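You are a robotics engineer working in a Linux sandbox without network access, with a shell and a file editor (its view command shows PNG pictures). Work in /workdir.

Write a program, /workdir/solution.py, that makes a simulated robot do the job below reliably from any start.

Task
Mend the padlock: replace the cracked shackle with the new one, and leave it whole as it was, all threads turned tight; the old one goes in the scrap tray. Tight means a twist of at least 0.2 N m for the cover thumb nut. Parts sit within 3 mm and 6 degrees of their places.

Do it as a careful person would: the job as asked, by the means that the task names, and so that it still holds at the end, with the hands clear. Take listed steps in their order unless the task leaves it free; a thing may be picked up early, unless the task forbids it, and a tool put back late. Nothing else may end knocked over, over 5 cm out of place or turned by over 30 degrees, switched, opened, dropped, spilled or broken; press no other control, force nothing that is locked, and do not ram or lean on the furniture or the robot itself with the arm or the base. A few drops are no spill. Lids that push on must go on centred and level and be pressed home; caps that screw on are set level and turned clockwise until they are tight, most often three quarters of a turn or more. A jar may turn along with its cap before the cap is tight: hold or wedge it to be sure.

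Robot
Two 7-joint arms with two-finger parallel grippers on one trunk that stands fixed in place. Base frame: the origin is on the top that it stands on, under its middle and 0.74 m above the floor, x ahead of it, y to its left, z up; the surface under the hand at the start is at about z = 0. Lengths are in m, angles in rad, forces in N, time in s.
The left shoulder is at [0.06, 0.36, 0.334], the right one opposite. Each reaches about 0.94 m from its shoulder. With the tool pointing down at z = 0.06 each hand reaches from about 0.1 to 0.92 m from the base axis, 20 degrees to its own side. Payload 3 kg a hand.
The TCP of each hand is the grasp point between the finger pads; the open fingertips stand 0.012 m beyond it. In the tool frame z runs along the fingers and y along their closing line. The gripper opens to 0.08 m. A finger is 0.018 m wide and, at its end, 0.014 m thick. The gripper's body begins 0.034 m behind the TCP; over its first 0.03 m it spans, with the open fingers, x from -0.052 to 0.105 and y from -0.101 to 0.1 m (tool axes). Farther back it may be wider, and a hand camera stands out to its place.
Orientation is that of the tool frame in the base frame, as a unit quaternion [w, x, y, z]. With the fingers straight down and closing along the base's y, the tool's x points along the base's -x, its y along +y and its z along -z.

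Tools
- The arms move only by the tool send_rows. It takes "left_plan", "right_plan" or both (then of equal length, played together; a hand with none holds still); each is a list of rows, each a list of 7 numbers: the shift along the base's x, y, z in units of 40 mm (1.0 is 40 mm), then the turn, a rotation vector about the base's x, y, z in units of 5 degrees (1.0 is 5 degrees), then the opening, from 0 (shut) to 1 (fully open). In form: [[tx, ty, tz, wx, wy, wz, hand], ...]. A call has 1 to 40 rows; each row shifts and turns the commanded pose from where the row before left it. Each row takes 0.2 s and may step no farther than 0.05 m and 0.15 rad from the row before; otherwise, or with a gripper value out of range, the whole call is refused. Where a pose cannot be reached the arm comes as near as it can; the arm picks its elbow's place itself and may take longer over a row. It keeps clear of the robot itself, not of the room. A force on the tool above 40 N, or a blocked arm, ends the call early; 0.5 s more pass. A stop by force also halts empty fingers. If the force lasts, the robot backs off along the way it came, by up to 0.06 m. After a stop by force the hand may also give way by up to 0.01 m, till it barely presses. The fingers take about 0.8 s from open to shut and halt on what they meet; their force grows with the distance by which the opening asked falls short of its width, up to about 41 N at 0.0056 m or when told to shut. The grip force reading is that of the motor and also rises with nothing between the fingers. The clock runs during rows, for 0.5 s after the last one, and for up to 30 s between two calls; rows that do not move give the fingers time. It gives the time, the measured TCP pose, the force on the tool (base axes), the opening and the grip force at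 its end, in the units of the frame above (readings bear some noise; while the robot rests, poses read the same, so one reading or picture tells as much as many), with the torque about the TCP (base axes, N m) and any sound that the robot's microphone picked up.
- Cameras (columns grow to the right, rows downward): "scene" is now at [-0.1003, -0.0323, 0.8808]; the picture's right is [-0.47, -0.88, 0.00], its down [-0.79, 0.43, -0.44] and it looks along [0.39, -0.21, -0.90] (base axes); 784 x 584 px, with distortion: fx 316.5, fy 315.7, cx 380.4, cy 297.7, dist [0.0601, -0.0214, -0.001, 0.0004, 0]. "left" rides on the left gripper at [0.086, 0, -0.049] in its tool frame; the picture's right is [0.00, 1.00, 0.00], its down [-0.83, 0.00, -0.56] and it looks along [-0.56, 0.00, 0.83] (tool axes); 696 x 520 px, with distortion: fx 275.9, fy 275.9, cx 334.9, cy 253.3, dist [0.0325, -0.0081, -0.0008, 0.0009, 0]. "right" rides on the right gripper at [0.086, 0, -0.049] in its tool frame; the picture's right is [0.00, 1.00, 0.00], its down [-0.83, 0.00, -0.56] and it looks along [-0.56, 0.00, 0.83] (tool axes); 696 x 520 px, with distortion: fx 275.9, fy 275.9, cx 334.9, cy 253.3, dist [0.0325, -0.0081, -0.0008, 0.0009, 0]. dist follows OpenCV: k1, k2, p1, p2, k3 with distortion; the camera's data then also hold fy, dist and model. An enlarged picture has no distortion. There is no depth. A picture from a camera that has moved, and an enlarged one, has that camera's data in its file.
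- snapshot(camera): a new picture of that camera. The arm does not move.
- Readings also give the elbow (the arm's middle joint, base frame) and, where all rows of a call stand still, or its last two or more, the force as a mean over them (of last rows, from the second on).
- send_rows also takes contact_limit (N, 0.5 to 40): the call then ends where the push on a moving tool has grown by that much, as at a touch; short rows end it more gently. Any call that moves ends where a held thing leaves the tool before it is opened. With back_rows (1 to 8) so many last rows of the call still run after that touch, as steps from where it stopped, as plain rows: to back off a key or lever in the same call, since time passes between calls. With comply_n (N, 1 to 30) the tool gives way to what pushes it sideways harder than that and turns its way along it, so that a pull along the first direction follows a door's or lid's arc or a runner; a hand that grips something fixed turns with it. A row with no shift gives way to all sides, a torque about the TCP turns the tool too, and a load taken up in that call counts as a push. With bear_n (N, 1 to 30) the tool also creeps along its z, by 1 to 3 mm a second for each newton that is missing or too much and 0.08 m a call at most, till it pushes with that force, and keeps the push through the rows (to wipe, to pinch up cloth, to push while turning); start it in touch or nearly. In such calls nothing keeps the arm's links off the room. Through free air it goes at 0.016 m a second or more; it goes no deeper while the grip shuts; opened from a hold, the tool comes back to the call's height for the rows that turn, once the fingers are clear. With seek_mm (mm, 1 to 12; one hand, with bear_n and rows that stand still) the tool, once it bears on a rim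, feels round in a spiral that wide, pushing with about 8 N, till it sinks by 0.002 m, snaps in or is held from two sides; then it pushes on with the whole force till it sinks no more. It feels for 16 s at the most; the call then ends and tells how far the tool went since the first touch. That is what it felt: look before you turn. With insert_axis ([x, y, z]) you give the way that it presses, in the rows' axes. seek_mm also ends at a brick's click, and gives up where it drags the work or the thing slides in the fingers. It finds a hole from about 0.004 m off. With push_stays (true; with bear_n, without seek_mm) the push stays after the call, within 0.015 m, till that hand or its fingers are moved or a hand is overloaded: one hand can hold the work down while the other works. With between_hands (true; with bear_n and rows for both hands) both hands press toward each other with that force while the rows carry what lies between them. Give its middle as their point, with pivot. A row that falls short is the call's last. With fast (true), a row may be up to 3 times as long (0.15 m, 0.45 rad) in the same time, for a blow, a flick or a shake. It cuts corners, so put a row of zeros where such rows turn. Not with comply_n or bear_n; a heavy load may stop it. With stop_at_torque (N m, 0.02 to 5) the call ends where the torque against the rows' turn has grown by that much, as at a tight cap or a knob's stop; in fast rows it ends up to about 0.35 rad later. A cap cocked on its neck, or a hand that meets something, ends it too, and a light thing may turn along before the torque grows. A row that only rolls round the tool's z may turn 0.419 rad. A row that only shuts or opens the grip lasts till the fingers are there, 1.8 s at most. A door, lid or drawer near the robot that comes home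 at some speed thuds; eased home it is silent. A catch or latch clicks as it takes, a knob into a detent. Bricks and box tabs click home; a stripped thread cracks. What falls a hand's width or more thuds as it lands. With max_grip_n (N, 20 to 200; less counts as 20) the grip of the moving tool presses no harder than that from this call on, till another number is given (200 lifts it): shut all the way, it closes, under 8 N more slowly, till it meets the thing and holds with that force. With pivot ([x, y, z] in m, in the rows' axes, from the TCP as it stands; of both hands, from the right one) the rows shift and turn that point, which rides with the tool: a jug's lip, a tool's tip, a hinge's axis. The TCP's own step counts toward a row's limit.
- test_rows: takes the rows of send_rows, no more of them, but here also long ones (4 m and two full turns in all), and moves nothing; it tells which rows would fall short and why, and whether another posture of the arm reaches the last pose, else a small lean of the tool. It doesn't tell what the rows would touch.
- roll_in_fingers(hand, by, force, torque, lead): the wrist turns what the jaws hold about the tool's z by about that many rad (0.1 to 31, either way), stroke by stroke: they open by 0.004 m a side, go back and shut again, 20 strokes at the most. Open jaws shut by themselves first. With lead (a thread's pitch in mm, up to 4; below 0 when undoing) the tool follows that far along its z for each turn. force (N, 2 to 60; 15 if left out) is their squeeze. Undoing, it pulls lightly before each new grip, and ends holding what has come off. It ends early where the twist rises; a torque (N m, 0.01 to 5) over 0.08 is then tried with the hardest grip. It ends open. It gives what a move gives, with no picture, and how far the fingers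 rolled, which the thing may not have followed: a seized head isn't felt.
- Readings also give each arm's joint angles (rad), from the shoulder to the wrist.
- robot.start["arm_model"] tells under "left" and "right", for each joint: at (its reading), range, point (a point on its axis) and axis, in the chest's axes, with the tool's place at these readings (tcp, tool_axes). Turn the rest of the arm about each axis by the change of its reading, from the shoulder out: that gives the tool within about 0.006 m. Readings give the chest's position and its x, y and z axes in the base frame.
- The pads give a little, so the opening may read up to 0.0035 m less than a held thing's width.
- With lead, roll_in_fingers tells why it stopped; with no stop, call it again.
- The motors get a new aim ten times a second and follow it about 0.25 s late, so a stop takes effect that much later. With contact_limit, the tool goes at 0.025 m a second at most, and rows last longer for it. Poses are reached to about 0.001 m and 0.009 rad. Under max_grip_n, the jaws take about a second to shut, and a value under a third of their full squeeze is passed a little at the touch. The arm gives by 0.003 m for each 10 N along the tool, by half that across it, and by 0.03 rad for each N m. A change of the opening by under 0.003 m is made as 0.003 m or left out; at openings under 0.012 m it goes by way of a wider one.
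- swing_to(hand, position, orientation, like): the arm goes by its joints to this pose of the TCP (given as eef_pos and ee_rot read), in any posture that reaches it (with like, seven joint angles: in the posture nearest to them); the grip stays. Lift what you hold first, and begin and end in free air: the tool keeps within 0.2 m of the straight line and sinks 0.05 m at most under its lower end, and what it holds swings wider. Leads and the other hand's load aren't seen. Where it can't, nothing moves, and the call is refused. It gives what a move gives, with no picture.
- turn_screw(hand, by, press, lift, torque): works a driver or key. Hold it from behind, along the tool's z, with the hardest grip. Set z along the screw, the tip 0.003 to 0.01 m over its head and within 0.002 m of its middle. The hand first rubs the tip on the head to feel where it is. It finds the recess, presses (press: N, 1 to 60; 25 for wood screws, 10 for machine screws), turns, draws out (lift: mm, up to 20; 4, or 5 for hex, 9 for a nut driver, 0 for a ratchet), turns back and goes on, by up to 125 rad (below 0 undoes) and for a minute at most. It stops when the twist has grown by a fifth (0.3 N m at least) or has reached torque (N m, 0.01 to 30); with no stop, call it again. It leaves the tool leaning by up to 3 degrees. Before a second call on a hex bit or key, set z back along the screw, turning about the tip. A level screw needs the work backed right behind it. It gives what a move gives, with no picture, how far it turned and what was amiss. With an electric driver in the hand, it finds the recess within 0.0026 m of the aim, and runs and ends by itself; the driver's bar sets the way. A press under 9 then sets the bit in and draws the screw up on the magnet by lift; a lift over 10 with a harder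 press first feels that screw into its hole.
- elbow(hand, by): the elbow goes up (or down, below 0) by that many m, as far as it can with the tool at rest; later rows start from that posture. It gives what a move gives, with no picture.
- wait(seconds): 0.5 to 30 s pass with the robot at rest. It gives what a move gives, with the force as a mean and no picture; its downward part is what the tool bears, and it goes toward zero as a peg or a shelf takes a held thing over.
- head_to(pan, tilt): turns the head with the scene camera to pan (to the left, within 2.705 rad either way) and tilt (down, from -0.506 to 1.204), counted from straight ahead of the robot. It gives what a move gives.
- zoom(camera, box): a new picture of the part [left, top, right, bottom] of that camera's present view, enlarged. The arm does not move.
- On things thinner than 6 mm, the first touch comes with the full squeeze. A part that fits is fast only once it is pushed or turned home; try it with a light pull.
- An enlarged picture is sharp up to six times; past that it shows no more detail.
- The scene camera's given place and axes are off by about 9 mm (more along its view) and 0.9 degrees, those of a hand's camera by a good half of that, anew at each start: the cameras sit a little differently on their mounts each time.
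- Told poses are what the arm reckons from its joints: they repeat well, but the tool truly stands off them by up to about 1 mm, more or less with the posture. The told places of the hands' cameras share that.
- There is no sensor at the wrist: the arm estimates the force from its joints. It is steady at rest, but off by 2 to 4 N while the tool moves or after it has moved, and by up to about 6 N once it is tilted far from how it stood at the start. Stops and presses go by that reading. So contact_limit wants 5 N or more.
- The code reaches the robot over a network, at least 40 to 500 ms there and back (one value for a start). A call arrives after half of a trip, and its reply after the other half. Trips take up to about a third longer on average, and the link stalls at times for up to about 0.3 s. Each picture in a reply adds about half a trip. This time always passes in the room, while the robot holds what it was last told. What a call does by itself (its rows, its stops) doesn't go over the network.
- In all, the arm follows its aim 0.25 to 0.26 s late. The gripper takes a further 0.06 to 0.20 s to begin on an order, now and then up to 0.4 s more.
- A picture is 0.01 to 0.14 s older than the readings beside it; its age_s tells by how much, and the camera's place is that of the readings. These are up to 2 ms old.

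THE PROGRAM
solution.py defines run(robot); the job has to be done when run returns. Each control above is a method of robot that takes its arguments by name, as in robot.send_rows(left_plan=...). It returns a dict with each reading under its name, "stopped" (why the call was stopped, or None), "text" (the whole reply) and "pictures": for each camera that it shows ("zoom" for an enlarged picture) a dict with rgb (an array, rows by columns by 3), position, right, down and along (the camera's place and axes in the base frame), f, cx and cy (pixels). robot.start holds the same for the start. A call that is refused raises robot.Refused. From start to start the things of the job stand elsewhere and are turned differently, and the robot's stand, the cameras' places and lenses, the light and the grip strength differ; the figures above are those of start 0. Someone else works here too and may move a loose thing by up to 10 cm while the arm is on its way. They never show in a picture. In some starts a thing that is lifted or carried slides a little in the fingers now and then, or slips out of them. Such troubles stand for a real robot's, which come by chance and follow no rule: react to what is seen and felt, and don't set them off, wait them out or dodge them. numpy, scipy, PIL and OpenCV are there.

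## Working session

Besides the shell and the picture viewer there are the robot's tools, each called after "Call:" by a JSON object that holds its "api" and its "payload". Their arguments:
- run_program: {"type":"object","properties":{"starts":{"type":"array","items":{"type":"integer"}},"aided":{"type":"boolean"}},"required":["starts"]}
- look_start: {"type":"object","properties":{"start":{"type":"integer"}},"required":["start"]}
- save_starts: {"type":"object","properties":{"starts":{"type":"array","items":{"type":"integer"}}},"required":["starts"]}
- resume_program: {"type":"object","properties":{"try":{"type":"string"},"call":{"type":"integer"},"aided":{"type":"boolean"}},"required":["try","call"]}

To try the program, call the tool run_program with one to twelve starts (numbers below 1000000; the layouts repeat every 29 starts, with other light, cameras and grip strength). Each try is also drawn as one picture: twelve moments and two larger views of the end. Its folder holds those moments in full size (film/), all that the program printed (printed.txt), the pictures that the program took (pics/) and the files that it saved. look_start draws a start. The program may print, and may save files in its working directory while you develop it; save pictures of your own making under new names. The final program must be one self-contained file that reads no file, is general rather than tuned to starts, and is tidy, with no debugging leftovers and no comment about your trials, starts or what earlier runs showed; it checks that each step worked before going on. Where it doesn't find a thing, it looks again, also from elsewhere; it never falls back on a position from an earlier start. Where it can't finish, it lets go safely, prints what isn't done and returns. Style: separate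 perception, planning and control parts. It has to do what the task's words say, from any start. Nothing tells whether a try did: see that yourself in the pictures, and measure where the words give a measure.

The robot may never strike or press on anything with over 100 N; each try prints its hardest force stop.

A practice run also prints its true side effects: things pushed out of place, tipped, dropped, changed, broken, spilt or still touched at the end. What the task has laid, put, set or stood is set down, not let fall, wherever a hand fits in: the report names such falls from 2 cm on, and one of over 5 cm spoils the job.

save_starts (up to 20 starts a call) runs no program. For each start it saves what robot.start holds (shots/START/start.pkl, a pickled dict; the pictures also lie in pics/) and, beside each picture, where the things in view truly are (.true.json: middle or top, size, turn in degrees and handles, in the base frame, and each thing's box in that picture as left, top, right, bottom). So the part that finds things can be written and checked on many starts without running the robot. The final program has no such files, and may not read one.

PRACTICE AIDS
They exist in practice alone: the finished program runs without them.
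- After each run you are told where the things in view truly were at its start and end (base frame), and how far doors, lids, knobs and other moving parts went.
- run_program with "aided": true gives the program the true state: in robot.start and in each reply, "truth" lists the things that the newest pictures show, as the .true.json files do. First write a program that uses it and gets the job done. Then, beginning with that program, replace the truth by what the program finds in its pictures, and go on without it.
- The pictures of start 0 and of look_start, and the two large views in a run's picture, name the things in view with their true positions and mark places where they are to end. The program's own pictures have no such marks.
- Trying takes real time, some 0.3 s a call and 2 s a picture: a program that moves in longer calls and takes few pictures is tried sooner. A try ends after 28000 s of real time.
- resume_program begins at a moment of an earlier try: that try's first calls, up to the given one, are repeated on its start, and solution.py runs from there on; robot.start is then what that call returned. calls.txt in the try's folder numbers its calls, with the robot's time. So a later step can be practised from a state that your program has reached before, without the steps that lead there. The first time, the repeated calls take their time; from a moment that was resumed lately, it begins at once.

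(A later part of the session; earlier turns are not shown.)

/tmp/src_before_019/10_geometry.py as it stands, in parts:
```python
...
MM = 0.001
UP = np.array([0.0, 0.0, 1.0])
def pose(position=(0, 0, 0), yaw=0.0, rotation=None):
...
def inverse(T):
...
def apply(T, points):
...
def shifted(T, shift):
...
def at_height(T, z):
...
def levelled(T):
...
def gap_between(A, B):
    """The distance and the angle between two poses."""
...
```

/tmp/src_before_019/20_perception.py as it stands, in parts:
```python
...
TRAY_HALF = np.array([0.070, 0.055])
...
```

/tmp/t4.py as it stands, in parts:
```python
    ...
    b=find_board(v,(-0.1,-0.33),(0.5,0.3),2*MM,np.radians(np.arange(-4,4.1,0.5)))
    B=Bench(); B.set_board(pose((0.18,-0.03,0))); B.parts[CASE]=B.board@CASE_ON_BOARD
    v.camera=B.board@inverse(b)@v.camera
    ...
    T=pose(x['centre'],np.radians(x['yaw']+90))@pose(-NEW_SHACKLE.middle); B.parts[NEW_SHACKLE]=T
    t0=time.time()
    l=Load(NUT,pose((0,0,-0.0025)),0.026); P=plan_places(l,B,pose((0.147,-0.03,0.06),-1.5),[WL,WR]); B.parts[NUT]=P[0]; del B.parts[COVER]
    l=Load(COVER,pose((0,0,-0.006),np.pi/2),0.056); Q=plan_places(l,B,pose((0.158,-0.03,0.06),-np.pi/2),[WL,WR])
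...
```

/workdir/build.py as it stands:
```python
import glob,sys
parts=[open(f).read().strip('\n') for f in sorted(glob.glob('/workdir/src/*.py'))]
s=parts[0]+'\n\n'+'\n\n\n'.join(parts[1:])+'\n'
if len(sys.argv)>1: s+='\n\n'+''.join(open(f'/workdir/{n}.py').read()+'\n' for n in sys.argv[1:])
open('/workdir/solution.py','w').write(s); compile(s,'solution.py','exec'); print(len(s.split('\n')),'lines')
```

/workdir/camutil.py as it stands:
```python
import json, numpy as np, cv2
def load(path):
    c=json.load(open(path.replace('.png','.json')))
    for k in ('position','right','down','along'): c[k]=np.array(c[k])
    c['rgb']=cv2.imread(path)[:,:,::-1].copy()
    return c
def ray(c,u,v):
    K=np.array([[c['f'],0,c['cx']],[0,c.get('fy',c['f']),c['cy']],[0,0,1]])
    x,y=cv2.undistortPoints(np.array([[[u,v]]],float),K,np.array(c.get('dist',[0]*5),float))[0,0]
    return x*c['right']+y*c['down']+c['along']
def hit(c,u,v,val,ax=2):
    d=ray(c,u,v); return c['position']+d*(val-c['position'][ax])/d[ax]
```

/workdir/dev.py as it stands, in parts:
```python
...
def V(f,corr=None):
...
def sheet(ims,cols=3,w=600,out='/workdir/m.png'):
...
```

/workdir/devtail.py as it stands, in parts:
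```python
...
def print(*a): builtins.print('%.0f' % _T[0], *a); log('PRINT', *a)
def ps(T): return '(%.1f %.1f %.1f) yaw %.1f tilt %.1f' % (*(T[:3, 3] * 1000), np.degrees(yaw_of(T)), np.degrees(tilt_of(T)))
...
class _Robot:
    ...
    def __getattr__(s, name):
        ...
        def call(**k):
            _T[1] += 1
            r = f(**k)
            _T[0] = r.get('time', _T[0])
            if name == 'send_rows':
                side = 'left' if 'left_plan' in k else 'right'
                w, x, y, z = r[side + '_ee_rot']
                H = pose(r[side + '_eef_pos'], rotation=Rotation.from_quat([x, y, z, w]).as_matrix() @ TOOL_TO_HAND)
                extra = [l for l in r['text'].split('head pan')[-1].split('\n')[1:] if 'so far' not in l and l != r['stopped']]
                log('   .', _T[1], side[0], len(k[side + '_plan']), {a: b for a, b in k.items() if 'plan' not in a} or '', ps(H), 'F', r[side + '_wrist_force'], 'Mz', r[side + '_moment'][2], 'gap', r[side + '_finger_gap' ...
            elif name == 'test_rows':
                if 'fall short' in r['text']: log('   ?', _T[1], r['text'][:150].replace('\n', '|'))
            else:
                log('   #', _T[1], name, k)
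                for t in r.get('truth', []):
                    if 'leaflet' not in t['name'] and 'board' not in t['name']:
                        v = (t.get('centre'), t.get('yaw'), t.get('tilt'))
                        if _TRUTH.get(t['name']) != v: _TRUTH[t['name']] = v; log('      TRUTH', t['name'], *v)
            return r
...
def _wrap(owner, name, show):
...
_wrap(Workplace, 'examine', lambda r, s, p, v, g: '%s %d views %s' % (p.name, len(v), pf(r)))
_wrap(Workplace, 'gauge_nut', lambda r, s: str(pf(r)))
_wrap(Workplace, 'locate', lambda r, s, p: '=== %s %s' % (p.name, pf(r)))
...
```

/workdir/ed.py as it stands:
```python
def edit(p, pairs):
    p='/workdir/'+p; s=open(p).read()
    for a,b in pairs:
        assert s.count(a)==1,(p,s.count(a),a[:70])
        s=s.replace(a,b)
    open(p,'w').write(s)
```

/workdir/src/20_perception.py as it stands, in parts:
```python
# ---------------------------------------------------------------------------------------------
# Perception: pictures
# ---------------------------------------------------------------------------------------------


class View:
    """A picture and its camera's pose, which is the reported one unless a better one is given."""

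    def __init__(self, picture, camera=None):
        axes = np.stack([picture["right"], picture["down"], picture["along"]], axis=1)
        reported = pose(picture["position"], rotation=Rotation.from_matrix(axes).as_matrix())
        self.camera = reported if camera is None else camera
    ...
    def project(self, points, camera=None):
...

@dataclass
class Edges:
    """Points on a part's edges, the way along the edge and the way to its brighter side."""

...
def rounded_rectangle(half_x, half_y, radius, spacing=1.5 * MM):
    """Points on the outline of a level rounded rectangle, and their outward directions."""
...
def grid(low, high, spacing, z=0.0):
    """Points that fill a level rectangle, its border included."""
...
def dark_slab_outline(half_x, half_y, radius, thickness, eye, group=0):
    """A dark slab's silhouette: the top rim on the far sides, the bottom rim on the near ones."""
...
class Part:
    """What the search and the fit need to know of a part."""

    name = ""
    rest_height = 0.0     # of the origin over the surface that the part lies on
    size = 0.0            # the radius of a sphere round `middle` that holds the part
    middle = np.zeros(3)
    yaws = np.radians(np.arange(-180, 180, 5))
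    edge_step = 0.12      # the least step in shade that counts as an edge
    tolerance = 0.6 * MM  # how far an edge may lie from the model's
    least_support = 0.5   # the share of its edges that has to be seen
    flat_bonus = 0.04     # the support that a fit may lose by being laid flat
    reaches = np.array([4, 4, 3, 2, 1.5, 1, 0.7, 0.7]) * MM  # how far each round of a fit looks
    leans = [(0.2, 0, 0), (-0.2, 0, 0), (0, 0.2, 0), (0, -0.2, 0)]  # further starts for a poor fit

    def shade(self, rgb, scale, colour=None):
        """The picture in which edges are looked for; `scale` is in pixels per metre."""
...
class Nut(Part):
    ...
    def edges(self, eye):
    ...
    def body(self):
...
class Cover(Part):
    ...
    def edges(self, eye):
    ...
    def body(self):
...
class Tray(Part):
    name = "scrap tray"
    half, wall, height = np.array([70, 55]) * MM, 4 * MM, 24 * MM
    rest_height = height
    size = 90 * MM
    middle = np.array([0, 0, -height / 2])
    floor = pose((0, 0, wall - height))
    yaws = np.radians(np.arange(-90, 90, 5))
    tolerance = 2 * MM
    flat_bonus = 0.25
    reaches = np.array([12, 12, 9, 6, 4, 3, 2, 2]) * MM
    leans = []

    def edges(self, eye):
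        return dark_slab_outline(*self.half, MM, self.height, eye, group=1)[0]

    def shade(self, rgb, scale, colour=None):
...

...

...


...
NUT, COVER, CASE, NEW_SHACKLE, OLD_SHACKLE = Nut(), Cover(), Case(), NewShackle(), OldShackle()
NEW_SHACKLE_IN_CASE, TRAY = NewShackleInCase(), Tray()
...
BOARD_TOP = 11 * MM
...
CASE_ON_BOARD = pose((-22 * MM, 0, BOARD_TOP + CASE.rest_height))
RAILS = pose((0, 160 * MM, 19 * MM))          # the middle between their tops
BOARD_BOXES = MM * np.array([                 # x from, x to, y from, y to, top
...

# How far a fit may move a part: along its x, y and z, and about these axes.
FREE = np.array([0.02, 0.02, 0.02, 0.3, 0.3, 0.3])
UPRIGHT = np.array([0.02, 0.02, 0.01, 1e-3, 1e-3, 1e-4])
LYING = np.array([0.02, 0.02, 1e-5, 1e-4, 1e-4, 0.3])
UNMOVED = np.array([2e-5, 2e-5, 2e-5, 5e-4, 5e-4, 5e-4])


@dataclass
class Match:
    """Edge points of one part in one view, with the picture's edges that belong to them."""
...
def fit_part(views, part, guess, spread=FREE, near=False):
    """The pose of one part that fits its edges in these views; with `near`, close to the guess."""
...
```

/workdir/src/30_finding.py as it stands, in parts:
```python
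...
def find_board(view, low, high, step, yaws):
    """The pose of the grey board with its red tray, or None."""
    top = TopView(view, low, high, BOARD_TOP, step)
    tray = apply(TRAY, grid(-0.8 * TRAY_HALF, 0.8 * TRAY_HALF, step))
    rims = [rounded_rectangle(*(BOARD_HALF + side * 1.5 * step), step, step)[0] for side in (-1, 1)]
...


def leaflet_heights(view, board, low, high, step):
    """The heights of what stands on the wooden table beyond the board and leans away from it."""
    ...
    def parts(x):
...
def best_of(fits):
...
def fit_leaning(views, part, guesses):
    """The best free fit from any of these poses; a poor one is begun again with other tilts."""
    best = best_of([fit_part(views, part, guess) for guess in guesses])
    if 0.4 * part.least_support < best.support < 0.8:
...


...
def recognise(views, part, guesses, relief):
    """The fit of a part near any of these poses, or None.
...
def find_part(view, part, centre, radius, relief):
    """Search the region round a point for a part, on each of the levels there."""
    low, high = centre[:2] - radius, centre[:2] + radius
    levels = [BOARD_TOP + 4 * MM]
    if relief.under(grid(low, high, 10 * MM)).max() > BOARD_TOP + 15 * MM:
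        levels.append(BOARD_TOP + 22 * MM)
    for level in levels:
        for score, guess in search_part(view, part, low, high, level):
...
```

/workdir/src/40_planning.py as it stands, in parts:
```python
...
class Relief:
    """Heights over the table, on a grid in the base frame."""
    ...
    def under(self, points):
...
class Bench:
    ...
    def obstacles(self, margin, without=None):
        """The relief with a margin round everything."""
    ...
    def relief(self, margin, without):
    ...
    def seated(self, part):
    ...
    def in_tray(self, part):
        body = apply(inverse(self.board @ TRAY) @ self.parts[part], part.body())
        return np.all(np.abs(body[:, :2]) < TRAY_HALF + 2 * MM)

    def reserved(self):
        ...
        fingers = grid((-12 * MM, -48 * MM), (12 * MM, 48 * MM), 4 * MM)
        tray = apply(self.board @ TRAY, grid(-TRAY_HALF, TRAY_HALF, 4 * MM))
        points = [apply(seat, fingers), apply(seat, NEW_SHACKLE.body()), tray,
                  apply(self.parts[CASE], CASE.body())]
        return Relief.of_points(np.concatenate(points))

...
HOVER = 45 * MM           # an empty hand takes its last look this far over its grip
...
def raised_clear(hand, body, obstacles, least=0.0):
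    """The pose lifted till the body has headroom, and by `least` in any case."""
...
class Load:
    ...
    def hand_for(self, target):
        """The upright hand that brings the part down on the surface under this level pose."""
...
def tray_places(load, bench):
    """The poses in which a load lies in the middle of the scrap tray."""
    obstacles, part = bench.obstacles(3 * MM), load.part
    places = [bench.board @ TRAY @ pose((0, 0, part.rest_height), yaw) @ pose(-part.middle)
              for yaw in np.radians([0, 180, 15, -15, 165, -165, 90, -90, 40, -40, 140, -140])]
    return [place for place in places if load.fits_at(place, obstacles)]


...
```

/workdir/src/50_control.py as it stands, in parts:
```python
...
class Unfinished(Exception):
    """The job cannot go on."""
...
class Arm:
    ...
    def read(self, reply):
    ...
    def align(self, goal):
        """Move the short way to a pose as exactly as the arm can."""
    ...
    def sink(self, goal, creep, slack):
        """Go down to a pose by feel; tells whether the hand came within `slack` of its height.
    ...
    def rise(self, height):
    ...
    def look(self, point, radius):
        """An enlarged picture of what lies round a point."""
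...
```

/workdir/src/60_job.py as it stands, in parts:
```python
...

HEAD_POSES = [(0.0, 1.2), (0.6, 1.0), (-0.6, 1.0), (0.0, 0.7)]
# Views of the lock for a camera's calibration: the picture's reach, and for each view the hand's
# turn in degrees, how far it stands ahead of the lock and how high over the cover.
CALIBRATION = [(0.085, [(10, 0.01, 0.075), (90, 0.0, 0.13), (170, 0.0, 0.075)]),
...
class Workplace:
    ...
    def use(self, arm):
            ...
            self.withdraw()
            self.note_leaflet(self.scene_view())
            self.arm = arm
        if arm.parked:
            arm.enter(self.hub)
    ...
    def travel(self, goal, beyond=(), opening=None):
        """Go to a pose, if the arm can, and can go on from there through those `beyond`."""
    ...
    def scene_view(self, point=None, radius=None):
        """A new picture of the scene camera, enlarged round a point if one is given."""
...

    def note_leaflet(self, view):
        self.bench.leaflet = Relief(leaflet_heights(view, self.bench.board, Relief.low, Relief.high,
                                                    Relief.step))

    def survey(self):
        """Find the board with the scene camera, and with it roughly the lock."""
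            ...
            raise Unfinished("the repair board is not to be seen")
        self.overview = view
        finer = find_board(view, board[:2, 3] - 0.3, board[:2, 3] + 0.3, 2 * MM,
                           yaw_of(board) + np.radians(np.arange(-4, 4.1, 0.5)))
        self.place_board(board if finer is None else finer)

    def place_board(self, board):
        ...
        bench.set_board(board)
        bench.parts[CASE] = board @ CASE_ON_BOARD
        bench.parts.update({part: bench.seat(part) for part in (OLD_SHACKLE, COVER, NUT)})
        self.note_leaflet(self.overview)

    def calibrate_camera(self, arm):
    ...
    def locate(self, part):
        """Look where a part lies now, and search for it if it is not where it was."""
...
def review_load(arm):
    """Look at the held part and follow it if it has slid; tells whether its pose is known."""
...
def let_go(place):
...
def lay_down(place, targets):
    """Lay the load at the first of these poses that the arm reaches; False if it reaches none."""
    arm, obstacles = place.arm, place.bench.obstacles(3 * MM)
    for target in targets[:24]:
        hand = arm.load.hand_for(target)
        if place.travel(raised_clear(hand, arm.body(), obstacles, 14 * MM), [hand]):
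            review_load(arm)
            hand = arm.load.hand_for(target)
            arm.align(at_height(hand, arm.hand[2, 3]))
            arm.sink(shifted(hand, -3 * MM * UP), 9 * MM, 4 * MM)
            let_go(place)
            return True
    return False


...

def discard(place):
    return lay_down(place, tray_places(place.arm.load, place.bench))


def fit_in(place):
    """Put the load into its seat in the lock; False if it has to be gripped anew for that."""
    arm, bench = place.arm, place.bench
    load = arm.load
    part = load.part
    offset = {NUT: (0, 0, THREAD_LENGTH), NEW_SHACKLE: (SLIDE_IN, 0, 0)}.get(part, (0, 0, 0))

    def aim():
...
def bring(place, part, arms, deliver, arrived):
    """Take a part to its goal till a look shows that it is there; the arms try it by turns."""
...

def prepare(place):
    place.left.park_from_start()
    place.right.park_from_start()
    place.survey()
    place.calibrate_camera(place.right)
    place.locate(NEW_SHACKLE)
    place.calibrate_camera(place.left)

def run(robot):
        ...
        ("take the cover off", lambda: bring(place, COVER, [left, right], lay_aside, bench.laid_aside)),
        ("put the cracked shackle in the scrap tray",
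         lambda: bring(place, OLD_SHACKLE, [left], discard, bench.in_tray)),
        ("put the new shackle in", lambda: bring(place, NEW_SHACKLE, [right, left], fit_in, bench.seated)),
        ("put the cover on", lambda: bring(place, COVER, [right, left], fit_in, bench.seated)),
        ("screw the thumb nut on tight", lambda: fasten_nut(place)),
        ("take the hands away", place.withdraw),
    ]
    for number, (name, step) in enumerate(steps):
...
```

```bash
cd /workdir && cp -r src /tmp/src_mid_tray && python3 - <<'E'
from ed import edit
edit('src/20_perception.py',[
("""RAILS = pose((0, 160 * MM, 19 * MM)) ""","""TRAY_ON_BOARD = pose((-2 * MM, -172 * MM, BOARD_TOP + TRAY.rest_height))
RAILS = pose((0, 160 * MM, 19 * MM)) """),
("dark_slab_outline(*self.half, MM, self.height, eye, group=1)[0]","dark_slab_outline(*self.half, 4 * MM, self.height, eye, group=1)[0]"),
])
edit('src/30_finding.py',[
("apply(TRAY, grid(-0.8 * TRAY_HALF, 0.8 * TRAY_HALF, step))","apply(TRAY_ON_BOARD, grid(-0.8 * TRAY.half, 0.8 * TRAY.half, step))"),
("""    levels = [BOARD_TOP + 4 * MM]
    if relief.under(grid(low, high, 10 * MM)).max() > BOARD_TOP + 15 * MM:
        levels.append(BOARD_TOP + 22 * MM)
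""","""    heights = relief.under(grid(low, high, 10 * MM))
    levels = [BOARD_TOP + 4 * MM]
    if heights.max() > BOARD_TOP + 15 * MM:
        levels.append(BOARD_TOP + 22 * MM)
    if heights.min() < BOARD_TOP / 2:
        levels.append(0.0)
"""),
])
edit('src/40_planning.py',[
("""        body = apply(inverse(self.board @ TRAY) @ self.parts[part], part.body())
        return np.all(np.abs(body[:, :2]) < TRAY_HALF + 2 * MM)
""","""        body = apply(inverse(self.parts[TRAY]) @ self.parts[part], part.body())
        return np.all(np.abs(body[:, :2]) < TRAY.half)
"""),
("""        tray = apply(self.board @ TRAY, grid(-TRAY_HALF, TRAY_HALF, 4 * MM))
        points = [apply(seat, fingers), apply(seat, NEW_SHACKLE.body()), tray,
                  apply(self.parts[CASE], CASE.body())]
""","""        points = [apply(seat, fingers), apply(seat, NEW_SHACKLE.body())]
        points += [apply(self.parts[part], part.body()) for part in (CASE, TRAY)]
"""),
("""    places = [bench.board @ TRAY @ pose((0, 0, part.rest_height), yaw) @ pose(-part.middle)
""","""    floor = levelled(bench.parts[TRAY] @ TRAY.floor)
    places = [floor @ pose((0, 0, part.rest_height), yaw) @ pose(-part.middle)
"""),
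])
edit('src/60_job.py',[
("""            self.note_leaflet(self.scene_view())
            self.arm = arm
""","""            self.note_surroundings(self.scene_view())
            self.arm = arm
"""),
("""    def note_leaflet(self, view):
        self.bench.leaflet = Relief(leaflet_heights(view, self.bench.board, Relief.low, Relief.high,
                                                    Relief.step))
""","""    def note_surroundings(self, view):
        \"\"\"Take note of the leaflet and the tray, from a scene picture without the arms in it.\"\"\"
        bench = self.bench
        bench.leaflet = Relief(leaflet_heights(view, bench.board, Relief.low, Relief.high, Relief.step))
        self.note_tray(view)

    def note_tray(self, view):
        \"\"\"Take note of where the tray stands, if this picture shows it.\"\"\"
        bench = self.bench
        last = bench.parts.get(TRAY, bench.board @ TRAY_ON_BOARD)
        fit = (recognise([view], TRAY, [last], bench.fixtures)
               or find_part(view, TRAY, last[:3, 3], 0.12, bench.fixtures))
        if fit is not None:
            bench.parts[TRAY] = fit.pose
        return fit is not None
"""),
("""        self.note_leaflet(self.overview)
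""","""        self.note_surroundings(self.overview)
"""),
("""        self.note_leaflet(self.scene_view())
        relief, found""","""        self.note_surroundings(self.scene_view())
        relief, found"""),
("""    arm, obstacles = place.arm, place.bench.obstacles(3 * MM)
    for target in targets[:24]:
        hand = arm.load.hand_for(target)
        if place.travel(raised_clear(hand, arm.body(), obstacles, 14 * MM), [hand]):
            review_load(arm)
            hand = arm.load.hand_for(target)
            arm.align(at_height(hand, arm.hand[2, 3]))
            arm.sink(shifted(hand, -3 * MM * UP), 9 * MM, 4 * MM)
            let_go(place)
            return True
    return False
""","""    arm, obstacles, taken = place.arm, place.bench.obstacles(3 * MM), []
    for target in targets[:24]:
        if any(gap_between(target, other)[0] < 0.06 for other in taken):
            continue
        hand = arm.load.hand_for(target)
        if place.travel(raised_clear(hand, arm.body(), obstacles, 18 * MM), [hand]):
            known = review_load(arm)
            hand = arm.load.hand_for(target)
            arm.align(at_height(hand, arm.hand[2, 3]))
            arm.sink(shifted(hand, -3 * MM * UP), 9 * MM, 4 * MM)
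            if not known or arm.hand[2, 3] < hand[2, 3] + 6 * MM:
                let_go(place)
                return True
            arm.rise(HOVER)
            taken.append(target)
    return False
"""),
("""def discard(place):
    return lay_down(place, tray_places(place.arm.load, place.bench))
""","""def discard(place):
    \"\"\"Lay the load in the scrap tray, after a look from above at where that stands.\"\"\"
    arm, bench = place.arm, place.bench
    tray = bench.parts[TRAY][:3, 3]
    overlooks = (shifted(arm.load.hand_for(target), 70 * MM * UP)
                 for target in tray_places(arm.load, bench))
    if any(place.travel(overlook) for overlook in overlooks):
        if not place.note_tray(arm.look(tray, TRAY.size + 0.1)):
            return False
    return lay_down(place, tray_places(arm.load, bench))
"""),
("""def prepare(place):
""","""def scrap_old_shackle(place):
    def in_tray(part):
        place.locate(TRAY)
        return place.bench.in_tray(part)

    bring(place, OLD_SHACKLE, [place.left], discard, in_tray)


def prepare(place):
"""),
("""    place.survey()
""","""    place.survey()
    if TRAY not in place.bench.parts:
        raise Unfinished("the scrap tray is not to be seen")
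"""),
("""        ("put the cracked shackle in the scrap tray",
         lambda: bring(place, OLD_SHACKLE, [left], discard, bench.in_tray)),
""","""        ("put the cracked shackle in the scrap tray", lambda: scrap_old_shackle(place)),
"""),
("""        ("take the hands away", place.withdraw),
""","""        ("see that the cracked shackle is still in the tray", lambda: scrap_old_shackle(place)),
        ("take the hands away", place.withdraw),
"""),
])
E
```

```text
(no output)
```

```bash
cd /workdir && python3 - <<'E'
from ed import edit
edit('src/60_job.py',[
("""        bench = self.bench
        bench.leaflet = Relief(leaflet_heights(view, bench.board, Relief.low, Relief.high, Relief.step))
        self.note_tray(view)
""","""        self.overview = view
        heights = leaflet_heights(view, self.bench.board, Relief.low, Relief.high, Relief.step)
        self.bench.leaflet = Relief(heights)
        self.note_tray(view)
"""),
("""        bench.parts[CASE] = board @ CASE_ON_BOARD
""","""        bench.parts.update({CASE: board @ CASE_ON_BOARD, TRAY: board @ TRAY_ON_BOARD})
"""),
("""    if TRAY not in place.bench.parts:
        raise Unfinished("the scrap tray is not to be seen")
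""",""),
("""        place.locate(TRAY)
        return place.bench.in_tray(part)
""","""        if place.bench.seated(part):
            return False
        place.locate(TRAY)
        return place.bench.in_tray(part)
"""),
])
s=open('devtail.py').read()
s=s.replace("_wrap(Workplace, 'gauge_nut'","_wrap(Workplace, 'note_tray', lambda r, s, v: '%s %s' % (r, ps(s.bench.parts[TRAY]) if r else ''))\n_wrap(Workplace, 'gauge_nut'")
s=s.replace("if 'leaflet' not in t['name'] and 'board' not in t['name']:","if 'mend' not in t['name']:")
open('devtail.py','w').write(s)
s=open('/tmp/t4.py').read()
s=s.replace("B.parts[CASE]=B.board@CASE_ON_BOARD","B.parts[CASE]=B.board@CASE_ON_BOARD; B.parts[TRAY]=B.board@TRAY_ON_BOARD")
s=s.replace("    t0=time.time()\n","    t0=time.time(); f=recognise([v],TRAY,[B.parts[TRAY]],B.fixtures); print('   tray',None if f is None else (ps(f.pose),round(f.support,2)))\n")
open('/tmp/t4.py','w').write(s)
E
python3 build.py devtail && python3 /tmp/t4.py
```

```text
2108 lines
1.0 -1.0 [-264.42464126   27.5753618 ] [-29.76909483 262.23090823]
   tray ('[ 177.4  -207.7    51.32] yaw -0.7 tilt 6.8', 0.98)
0 [0.256, 0.155, 0.016] 0 nut [153.33  53.24  24.  ] yaw -90.0 cover 34 [254.07  41.35  19.  ] yaw 0.0 grips 10 [1.0, 1.4] 2.8
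   tray ('[ 182.24 -202.99   35.  ] yaw 0.2 tilt 0.0', 0.73)
1 [0.14, 0.111, 0.02] 10 nut [242.22 -71.62  24.  ] yaw -90.0 cover 21 [230.37  65.14  19.  ] yaw -30.0 grips 9 [1.4, 2.0] 2.8
   tray ('[ 185.16 -203.83   25.03] yaw -1.4 tilt 7.7', 0.97)
2 [0.099, 0.173, 0.016] 0 nut [153.33  53.24  24.  ] yaw -90.0 cover 30 [242.22  53.24  19.  ] yaw 30.0 grips 11 [0.4, 1.4] 2.8
   tray ('[ 179.62 -211.42   35.  ] yaw -0.2 tilt 0.0', 0.95)
3 [0.255, 0.122, 0.018] 5 nut [153.33  53.24  24.  ] yaw -90.0 cover 24 [254.07 -95.41  19.  ] yaw 0.0 grips 13 [0.0, 0.4] 2.8
   tray ('[ 181.27 -202.17   35.  ] yaw 0.1 tilt 0.0', 0.75)
4 [0.107, 0.138, 0.016] 0 nut [153.33  53.24  24.  ] yaw -90.0 cover 22 [242.22  53.24  19.  ] yaw 30.0 grips 15 [1.3, 1.4] 2.8
   tray ('[ 179.77 -211.69   35.  ] yaw 0.6 tilt 0.0', 0.95)
5 [0.19, 0.12, 0.024] 0 nut [153.33  53.24  24.  ] yaw -90.0 cover 27 [248.15  41.35  19.  ] yaw 30.0 grips 18 [0.0, 0.4] 3.0
   tray ('[ 179.48 -202.19   35.  ] yaw 0.2 tilt 0.0', 0.93)
6 [0.159, 0.149, 0.02] 11 nut [153.33  53.24  24.  ] yaw -90.0 cover 25 [242.22  53.24  19.  ] yaw 30.0 grips 2 [1.4, 1.8] 2.8
   tray ('[ 182.29 -199.64   35.  ] yaw -0.1 tilt 0.0', 0.72)
7 [0.177, 0.134, 0.024] 0 nut [153.33  53.24  24.  ] yaw -90.0 cover 16 [242.22  53.24  19.  ] yaw 30.0 grips 19 [0.0, 0.4] 2.8
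   tray ('[ 187.32 -196.68   21.74] yaw -2.1 tilt 9.7', 0.94)
8 [0.185, 0.102, 0.024] 1 nut [242.22  17.57  24.  ] yaw -90.0 cover 23 [254.07 -95.41  19.  ] yaw 0.0 grips 19 [0.0, 0.4] 2.8
   tray ('[ 180.12 -201.78   35.  ] yaw 1.1 tilt 0.0', 0.97)
9 [0.237, 0.155, 0.02] 7 nut [153.33  53.24  24.  ] yaw -90.0 cover 34 [248.15  47.3   19.  ] yaw 30.0 grips 10 [0.0, 1.0] 2.8
   tray ('[ 190.13 -203.66   10.76] yaw -1.6 tilt 9.2', 0.96)
10 [0.216, 0.148, 0.02] 10 nut [147.41  65.14  24.  ] yaw -90.0 cover 21 [236.3   41.35  19.  ] yaw 30.0 grips 4 [2.0, 2.3] 2.6
   tray ('[ 180.93 -205.79   35.  ] yaw 0.1 tilt 0.0', 0.94)
11 [0.248, 0.159, 0.016] 0 nut [212.59  53.24  24.  ] yaw -90.0 cover 28 [129.63  65.14  19.  ] yaw 30.0 grips 9 [1.4, 1.8] 2.7
   tray ('[ 180.72 -204.03   35.  ] yaw -0.1 tilt 0.0', 0.92)
12 [0.215, 0.114, 0.02] 10 nut [153.33  53.24  24.  ] yaw -90.0 cover 22 [ 248.15 -101.35   19.  ] yaw 0.0 grips 8 [0.3, 0.7] 2.8
   tray ('[ 187.19 -205.91   19.15] yaw -1.7 tilt 8.4', 0.95)
13 [0.257, 0.2, 0.016] 0 nut [153.33  53.24  24.  ] yaw -90.0 cover 33 [242.22  53.24  19.  ] yaw 30.0 grips 19 [0.0, 0.4] 2.8
   tray ('[ 183.97 -202.38   25.79] yaw -2.2 tilt 9.0', 0.96)
14 [0.107, 0.145, 0.016] 0 nut [153.33  53.24  24.  ] yaw -90.0 cover 24 [242.22  53.24  19.  ] yaw 30.0 grips 15 [0.0, 0.4] 2.8
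   tray ('[ 183.93 -205.55   23.38] yaw -1.7 tilt 8.2', 0.95)
15 [0.204, 0.109, 0.021] 13 nut [153.33  53.24  24.  ] yaw -90.0 cover 29 [254.07 -95.41  19.  ] yaw 0.0 grips 1 [1.4] 2.8
   tray ('[ 180.43 -202.22   35.  ] yaw -0.7 tilt 0.0', 0.84)
16 [0.26, 0.125, 0.016] 0 nut [ 224.44 -107.3    24.  ] yaw -90.0 cover 28 [129.63  65.14  19.  ] yaw 30.0 grips 5 [2.0, 2.0] 2.9
   tray ('[ 178.01 -213.53   35.  ] yaw 0.1 tilt 0.0', 0.84)
17 [0.226, 0.178, 0.022] 15 nut [218.52  47.3   24.  ] yaw -90.0 cover 29 [129.63  65.14  19.  ] yaw 30.0 grips 13 [0.0, 0.4] 2.9
   tray ('[ 180.6  -202.65   35.  ] yaw 0.0 tilt 0.0', 0.72)
18 [0.101, 0.121, 0.016] 0 nut [153.33  53.24  24.  ] yaw -90.0 cover 26 [242.22  53.24  19.  ] yaw 30.0 grips 16 [0.0, 0.4] 2.8
   tray ('[ 181.47 -203.8    35.  ] yaw -0.1 tilt 0.0', 0.85)
19 [0.156, 0.129, 0.025] 14 nut [153.33  53.24  24.  ] yaw -90.0 cover 24 [236.3   53.24  19.  ] yaw 30.0 grips 19 [0.0, 0.4] 2.8
   tray ('[ 181.85 -201.98   35.  ] yaw -0.1 tilt 0.0', 0.73)
20 [0.176, 0.202, 0.016] 0 nut [153.33  53.24  24.  ] yaw -90.0 cover 28 [236.3   53.24  19.  ] yaw 30.0 grips 9 [1.4, 1.8] 2.9
   tray ('[ 181.06 -202.79   35.  ] yaw -0.1 tilt 0.0', 0.78)
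21 [0.277, 0.111, 0.014] 17 nut [153.33  53.24  24.  ] yaw -90.0 cover 22 [254.07 -89.46  19.  ] yaw -30.0 grips 1 [np.float64(3.0)] 2.8
   tray ('[ 179.93 -207.57   35.  ] yaw 0.2 tilt 0.0', 0.95)
22 [0.149, 0.188, 0.019] 8 nut [153.33  53.24  24.  ] yaw -90.0 cover 31 [242.22  53.24  19.  ] yaw 30.0 grips 11 [2.0, 2.0] 2.8
   tray ('[ 177.26 -208.94   44.99] yaw -1.6 tilt 7.0', 0.95)
23 [0.166, 0.119, 0.022] 9 nut [242.22 -71.62  24.  ] yaw -90.0 cover 15 [242.22  53.24  19.  ] yaw 30.0 grips 18 [np.float64(0.1), np.float64(0.5)] 3.0
   tray ('[ 185.57 -202.33   25.45] yaw -1.6 tilt 9.6', 0.94)
24 [0.163, 0.147, 0.021] 11 nut [147.41  59.19  24.  ] yaw -90.0 cover 8 [224.44  65.14  19.  ] yaw -30.0 grips 2 [0.3, 0.7] 3.1
   tray ('[ 184.8  -204.09   23.01] yaw -1.7 tilt 7.4', 0.95)
25 [0.212, 0.194, 0.016] 0 nut [218.52  47.3   24.  ] yaw -90.0 cover 27 [129.63  65.14  19.  ] yaw 30.0 grips 12 [0.0, 0.4] 3.0
   tray ('[ 192.37 -192.11   14.72] yaw -2.0 tilt 9.0', 0.95)
26 [0.093, 0.142, 0.016] 0 nut [153.33  53.24  24.  ] yaw -90.0 cover 16 [242.22  53.24  19.  ] yaw 60.0 grips 19 [0.0, 0.4] 3.0
   tray ('[ 192.26 -205.48   14.95] yaw -1.3 tilt 10.2', 0.96)
27 [0.194, 0.189, 0.019] 9 nut [218.52  47.3   24.  ] yaw -90.0 cover 26 [129.63  65.14  19.  ] yaw 30.0 grips 3 [2.4, 2.4] 3.1
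   tray ('[ 181.11 -204.59   35.  ] yaw -0.0 tilt 0.0', 0.73)
28 [0.136, 0.098, 0.02] 7 nut [242.22 -71.62  24.  ] yaw -90.0 cover 30 [242.22  53.24  19.  ] yaw 30.0 grips 14 [0.0, 0.4] 3.0
```

```bash
cd /workdir && cat > /tmp/t12.py <<'E'
import sys; sys.path.insert(0,'/workdir')
from dev import *
ims=[]
for s in (3,5,17,1,7,26):
    v=V(f'/workdir/shots/{s}/pics/000_scene.png')
    b=find_board(v,(-0.1,-0.33),(0.5,0.3),2*MM,np.radians(np.arange(-4,4.1,0.5)))
    B=pose((0.18,-0.03,0)); v.camera=B@inverse(b)@v.camera
    f=fit_part([v],TRAY,B@TRAY_ON_BOARD,LYING); print(s,ps(b),ps(f.pose),f.support)
    im=v.rgb[:,:,::-1].astype(np.uint8).copy(); c=v.project(np.array([0.18,-0.1,0.02])).astype(int)
    im=cv2.resize(im,None,fx=4,fy=4,interpolation=cv2.INTER_CUBIC)
    e=TRAY.edges(apply(inverse(f.pose),v.camera[:3,3]))
    for p in v.project(apply(f.pose,e.points))[::3]: cv2.circle(im,tuple((p*4+1.5).astype(int)),1,(0,255,0),-1)
    for p in v.project(apply(B,rounded_rectangle(.1,.24,MM)[0]+BOARD_TOP*UP))[::5]: cv2.circle(im,tuple((p*4+1.5).astype(int)),1,(255,255,0),-1)
    ims.append(im[max(0,c[1]*4-300):c[1]*4+300,max(0,c[0]*4-450):c[0]*4+350])
sheet(ims,3)
E
python3 /tmp/t12.py
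```

```text
3 [184. -26.   0.] yaw 1.0 tilt 0.0 [ 179.61 -211.42   35.  ] yaw -0.2 tilt 0.0 0.9512195121951219
5 [178. -20.   0.] yaw -1.0 tilt 0.0 [ 179.77 -211.68   35.  ] yaw 0.6 tilt 0.0 0.948170731707317
17 [172. -10.   0.] yaw 0.0 tilt 0.0 [ 178.   -213.52   35.  ] yaw 0.1 tilt 0.0 0.8384146341463414
1 [172. -24.   0.] yaw 0.5 tilt 0.0 [ 182.24 -202.99   35.  ] yaw 0.2 tilt 0.0 0.7317073170731707
7 [170. -42.   0.] yaw 1.0 tilt 0.0 [ 176.99 -199.62   35.  ] yaw -0.1 tilt 0.0 0.7134146341463414
26 [182. -58.   0.] yaw -1.0 tilt 0.0 [ 179.95 -189.31   35.  ] yaw 1.8 tilt 0.0 0.6463414634146342
```

View /workdir/m.png

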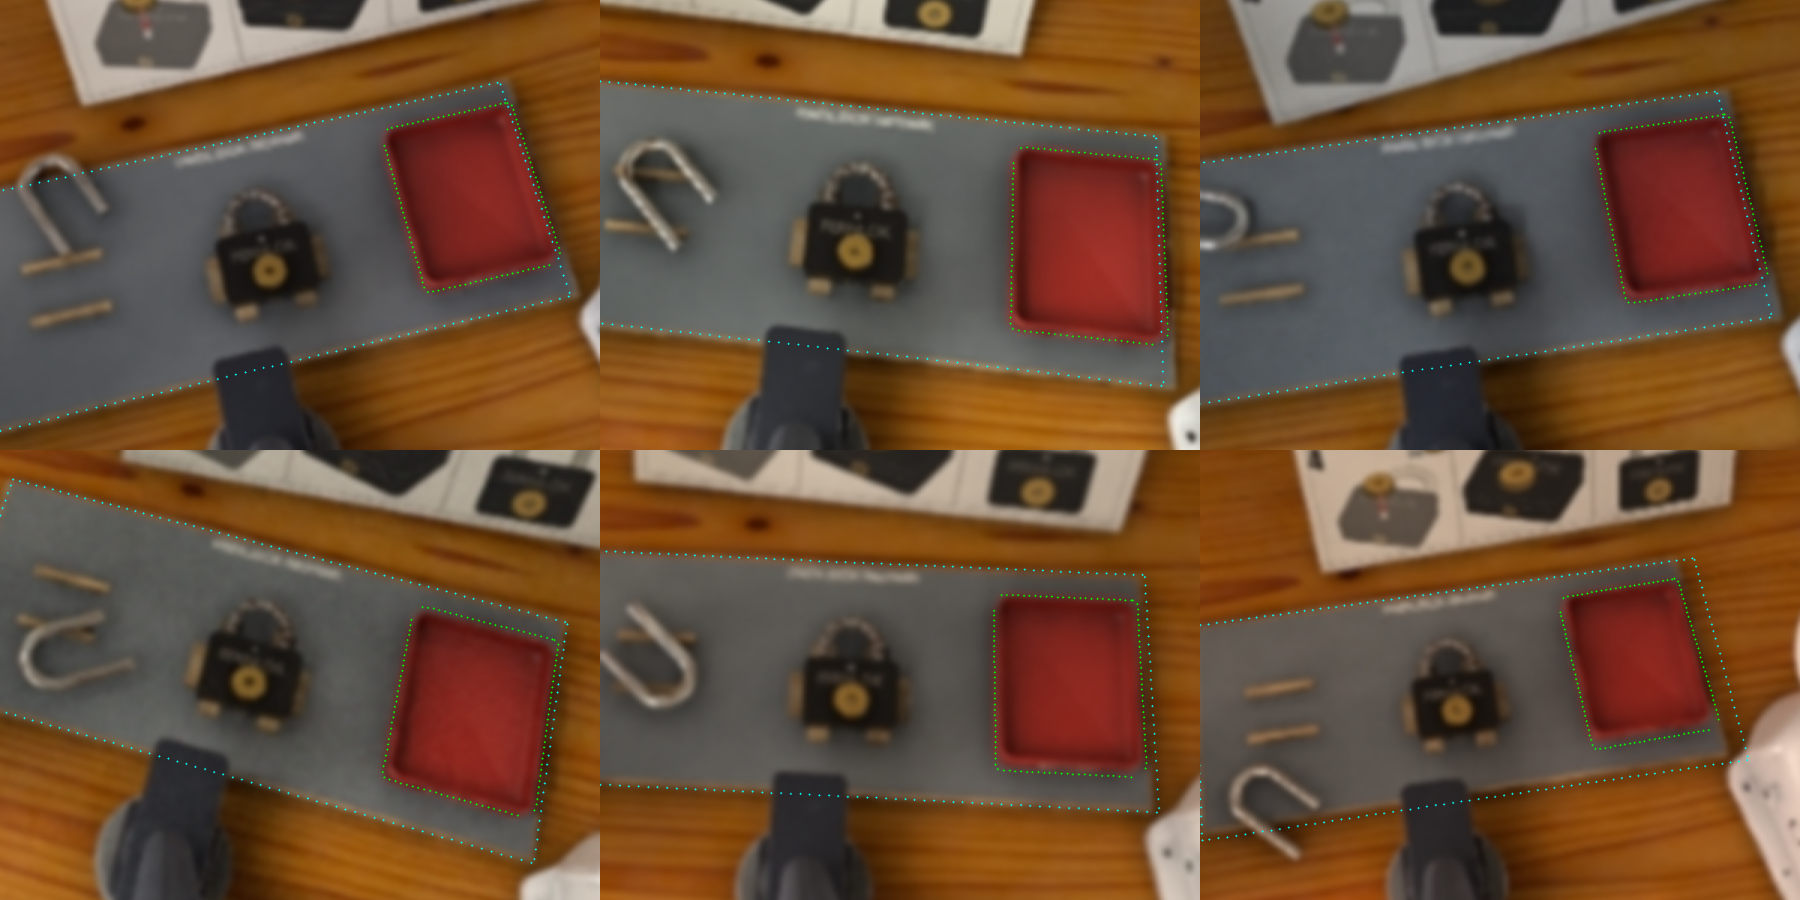

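```bash
cd /workdir && python3 - <<'E'
from ed import edit
edit('src/20_perception.py',[
("""# How far a fit may move a part: along its x, y and z, and about these axes.
FREE = np.array([0.02, 0.02, 0.02, 0.3, 0.3, 0.3])
UPRIGHT = np.array([0.02, 0.02, 0.01, 1e-3, 1e-3, 1e-4])
LYING = np.array([0.02, 0.02, 1e-5, 1e-4, 1e-4, 0.3])
UNMOVED = np.array([2e-5, 2e-5, 2e-5, 5e-4, 5e-4, 5e-4])


@dataclass
class Match:""","""
@dataclass
class Match:"""),
("""# ---------------------------------------------------------------------------------------------


@dataclass
class Edges:""","""# ---------------------------------------------------------------------------------------------

# How far a fit may move a part: along its x, y and z, and about these axes.
FREE = np.array([0.02, 0.02, 0.02, 0.3, 0.3, 0.3])
UPRIGHT = np.array([0.02, 0.02, 0.01, 1e-3, 1e-3, 1e-4])
LYING = np.array([0.02, 0.02, 1e-5, 1e-4, 1e-4, 0.3])
UNMOVED = np.array([2e-5, 2e-5, 2e-5, 5e-4, 5e-4, 5e-4])


@dataclass
class Edges:"""),
("""    edge_step = 0.12      # the least""","""    freedom = FREE
    edge_step = 0.12      # the least"""),
("""    tolerance = 2 * MM
    flat_bonus = 0.25
""","""    freedom = LYING
    tolerance = 2 * MM
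"""),
])
edit('src/30_finding.py',[
("best = best_of([fit_part(views, part, guess) for guess in guesses])","best = best_of([fit_part(views, part, guess, part.freedom) for guess in guesses])"),
])
edit('src/60_job.py',[
("""        self.note_tray(view)

    def note_tray(self, view):
        \"\"\"Take note of where the tray stands, if this picture shows it.\"\"\"
""","""        self.note_tray(view, SCENE_ERROR)

    def note_tray(self, view, error):
        \"\"\"Tells whether a picture shows the tray; notes its place if that is off by over `error`.\"\"\"
"""),
("""        if fit is not None:
            bench.parts[TRAY] = fit.pose
        return fit is not None
""","""        if fit is not None and gap_between(fit.pose, last)[0] > error:
            bench.parts[TRAY] = fit.pose
        return fit is not None
"""),
("TRAY.size + 0.1)):","TRAY.size + 0.1), 0):"),
("""HEAD_POSES = [(0.0, 1.2), (0.6, 1.0), (-0.6, 1.0), (0.0, 0.7)]
""","""HEAD_POSES = [(0.0, 1.2), (0.6, 1.0), (-0.6, 1.0), (0.0, 0.7)]
SCENE_ERROR = 25 * MM     # how far the scene camera may misplace a thing
"""),
])
edit('devtail.py',[("lambda r, s, v: '%s %s' % (r, ps(s.bench.parts[TRAY]) if r else '')","lambda r, s, v, e: '%s %s' % (r, ps(s.bench.parts[TRAY]) if r and TRAY in s.bench.parts else '')")])
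E
python3 build.py devtail
```

```text
2110 lines
```

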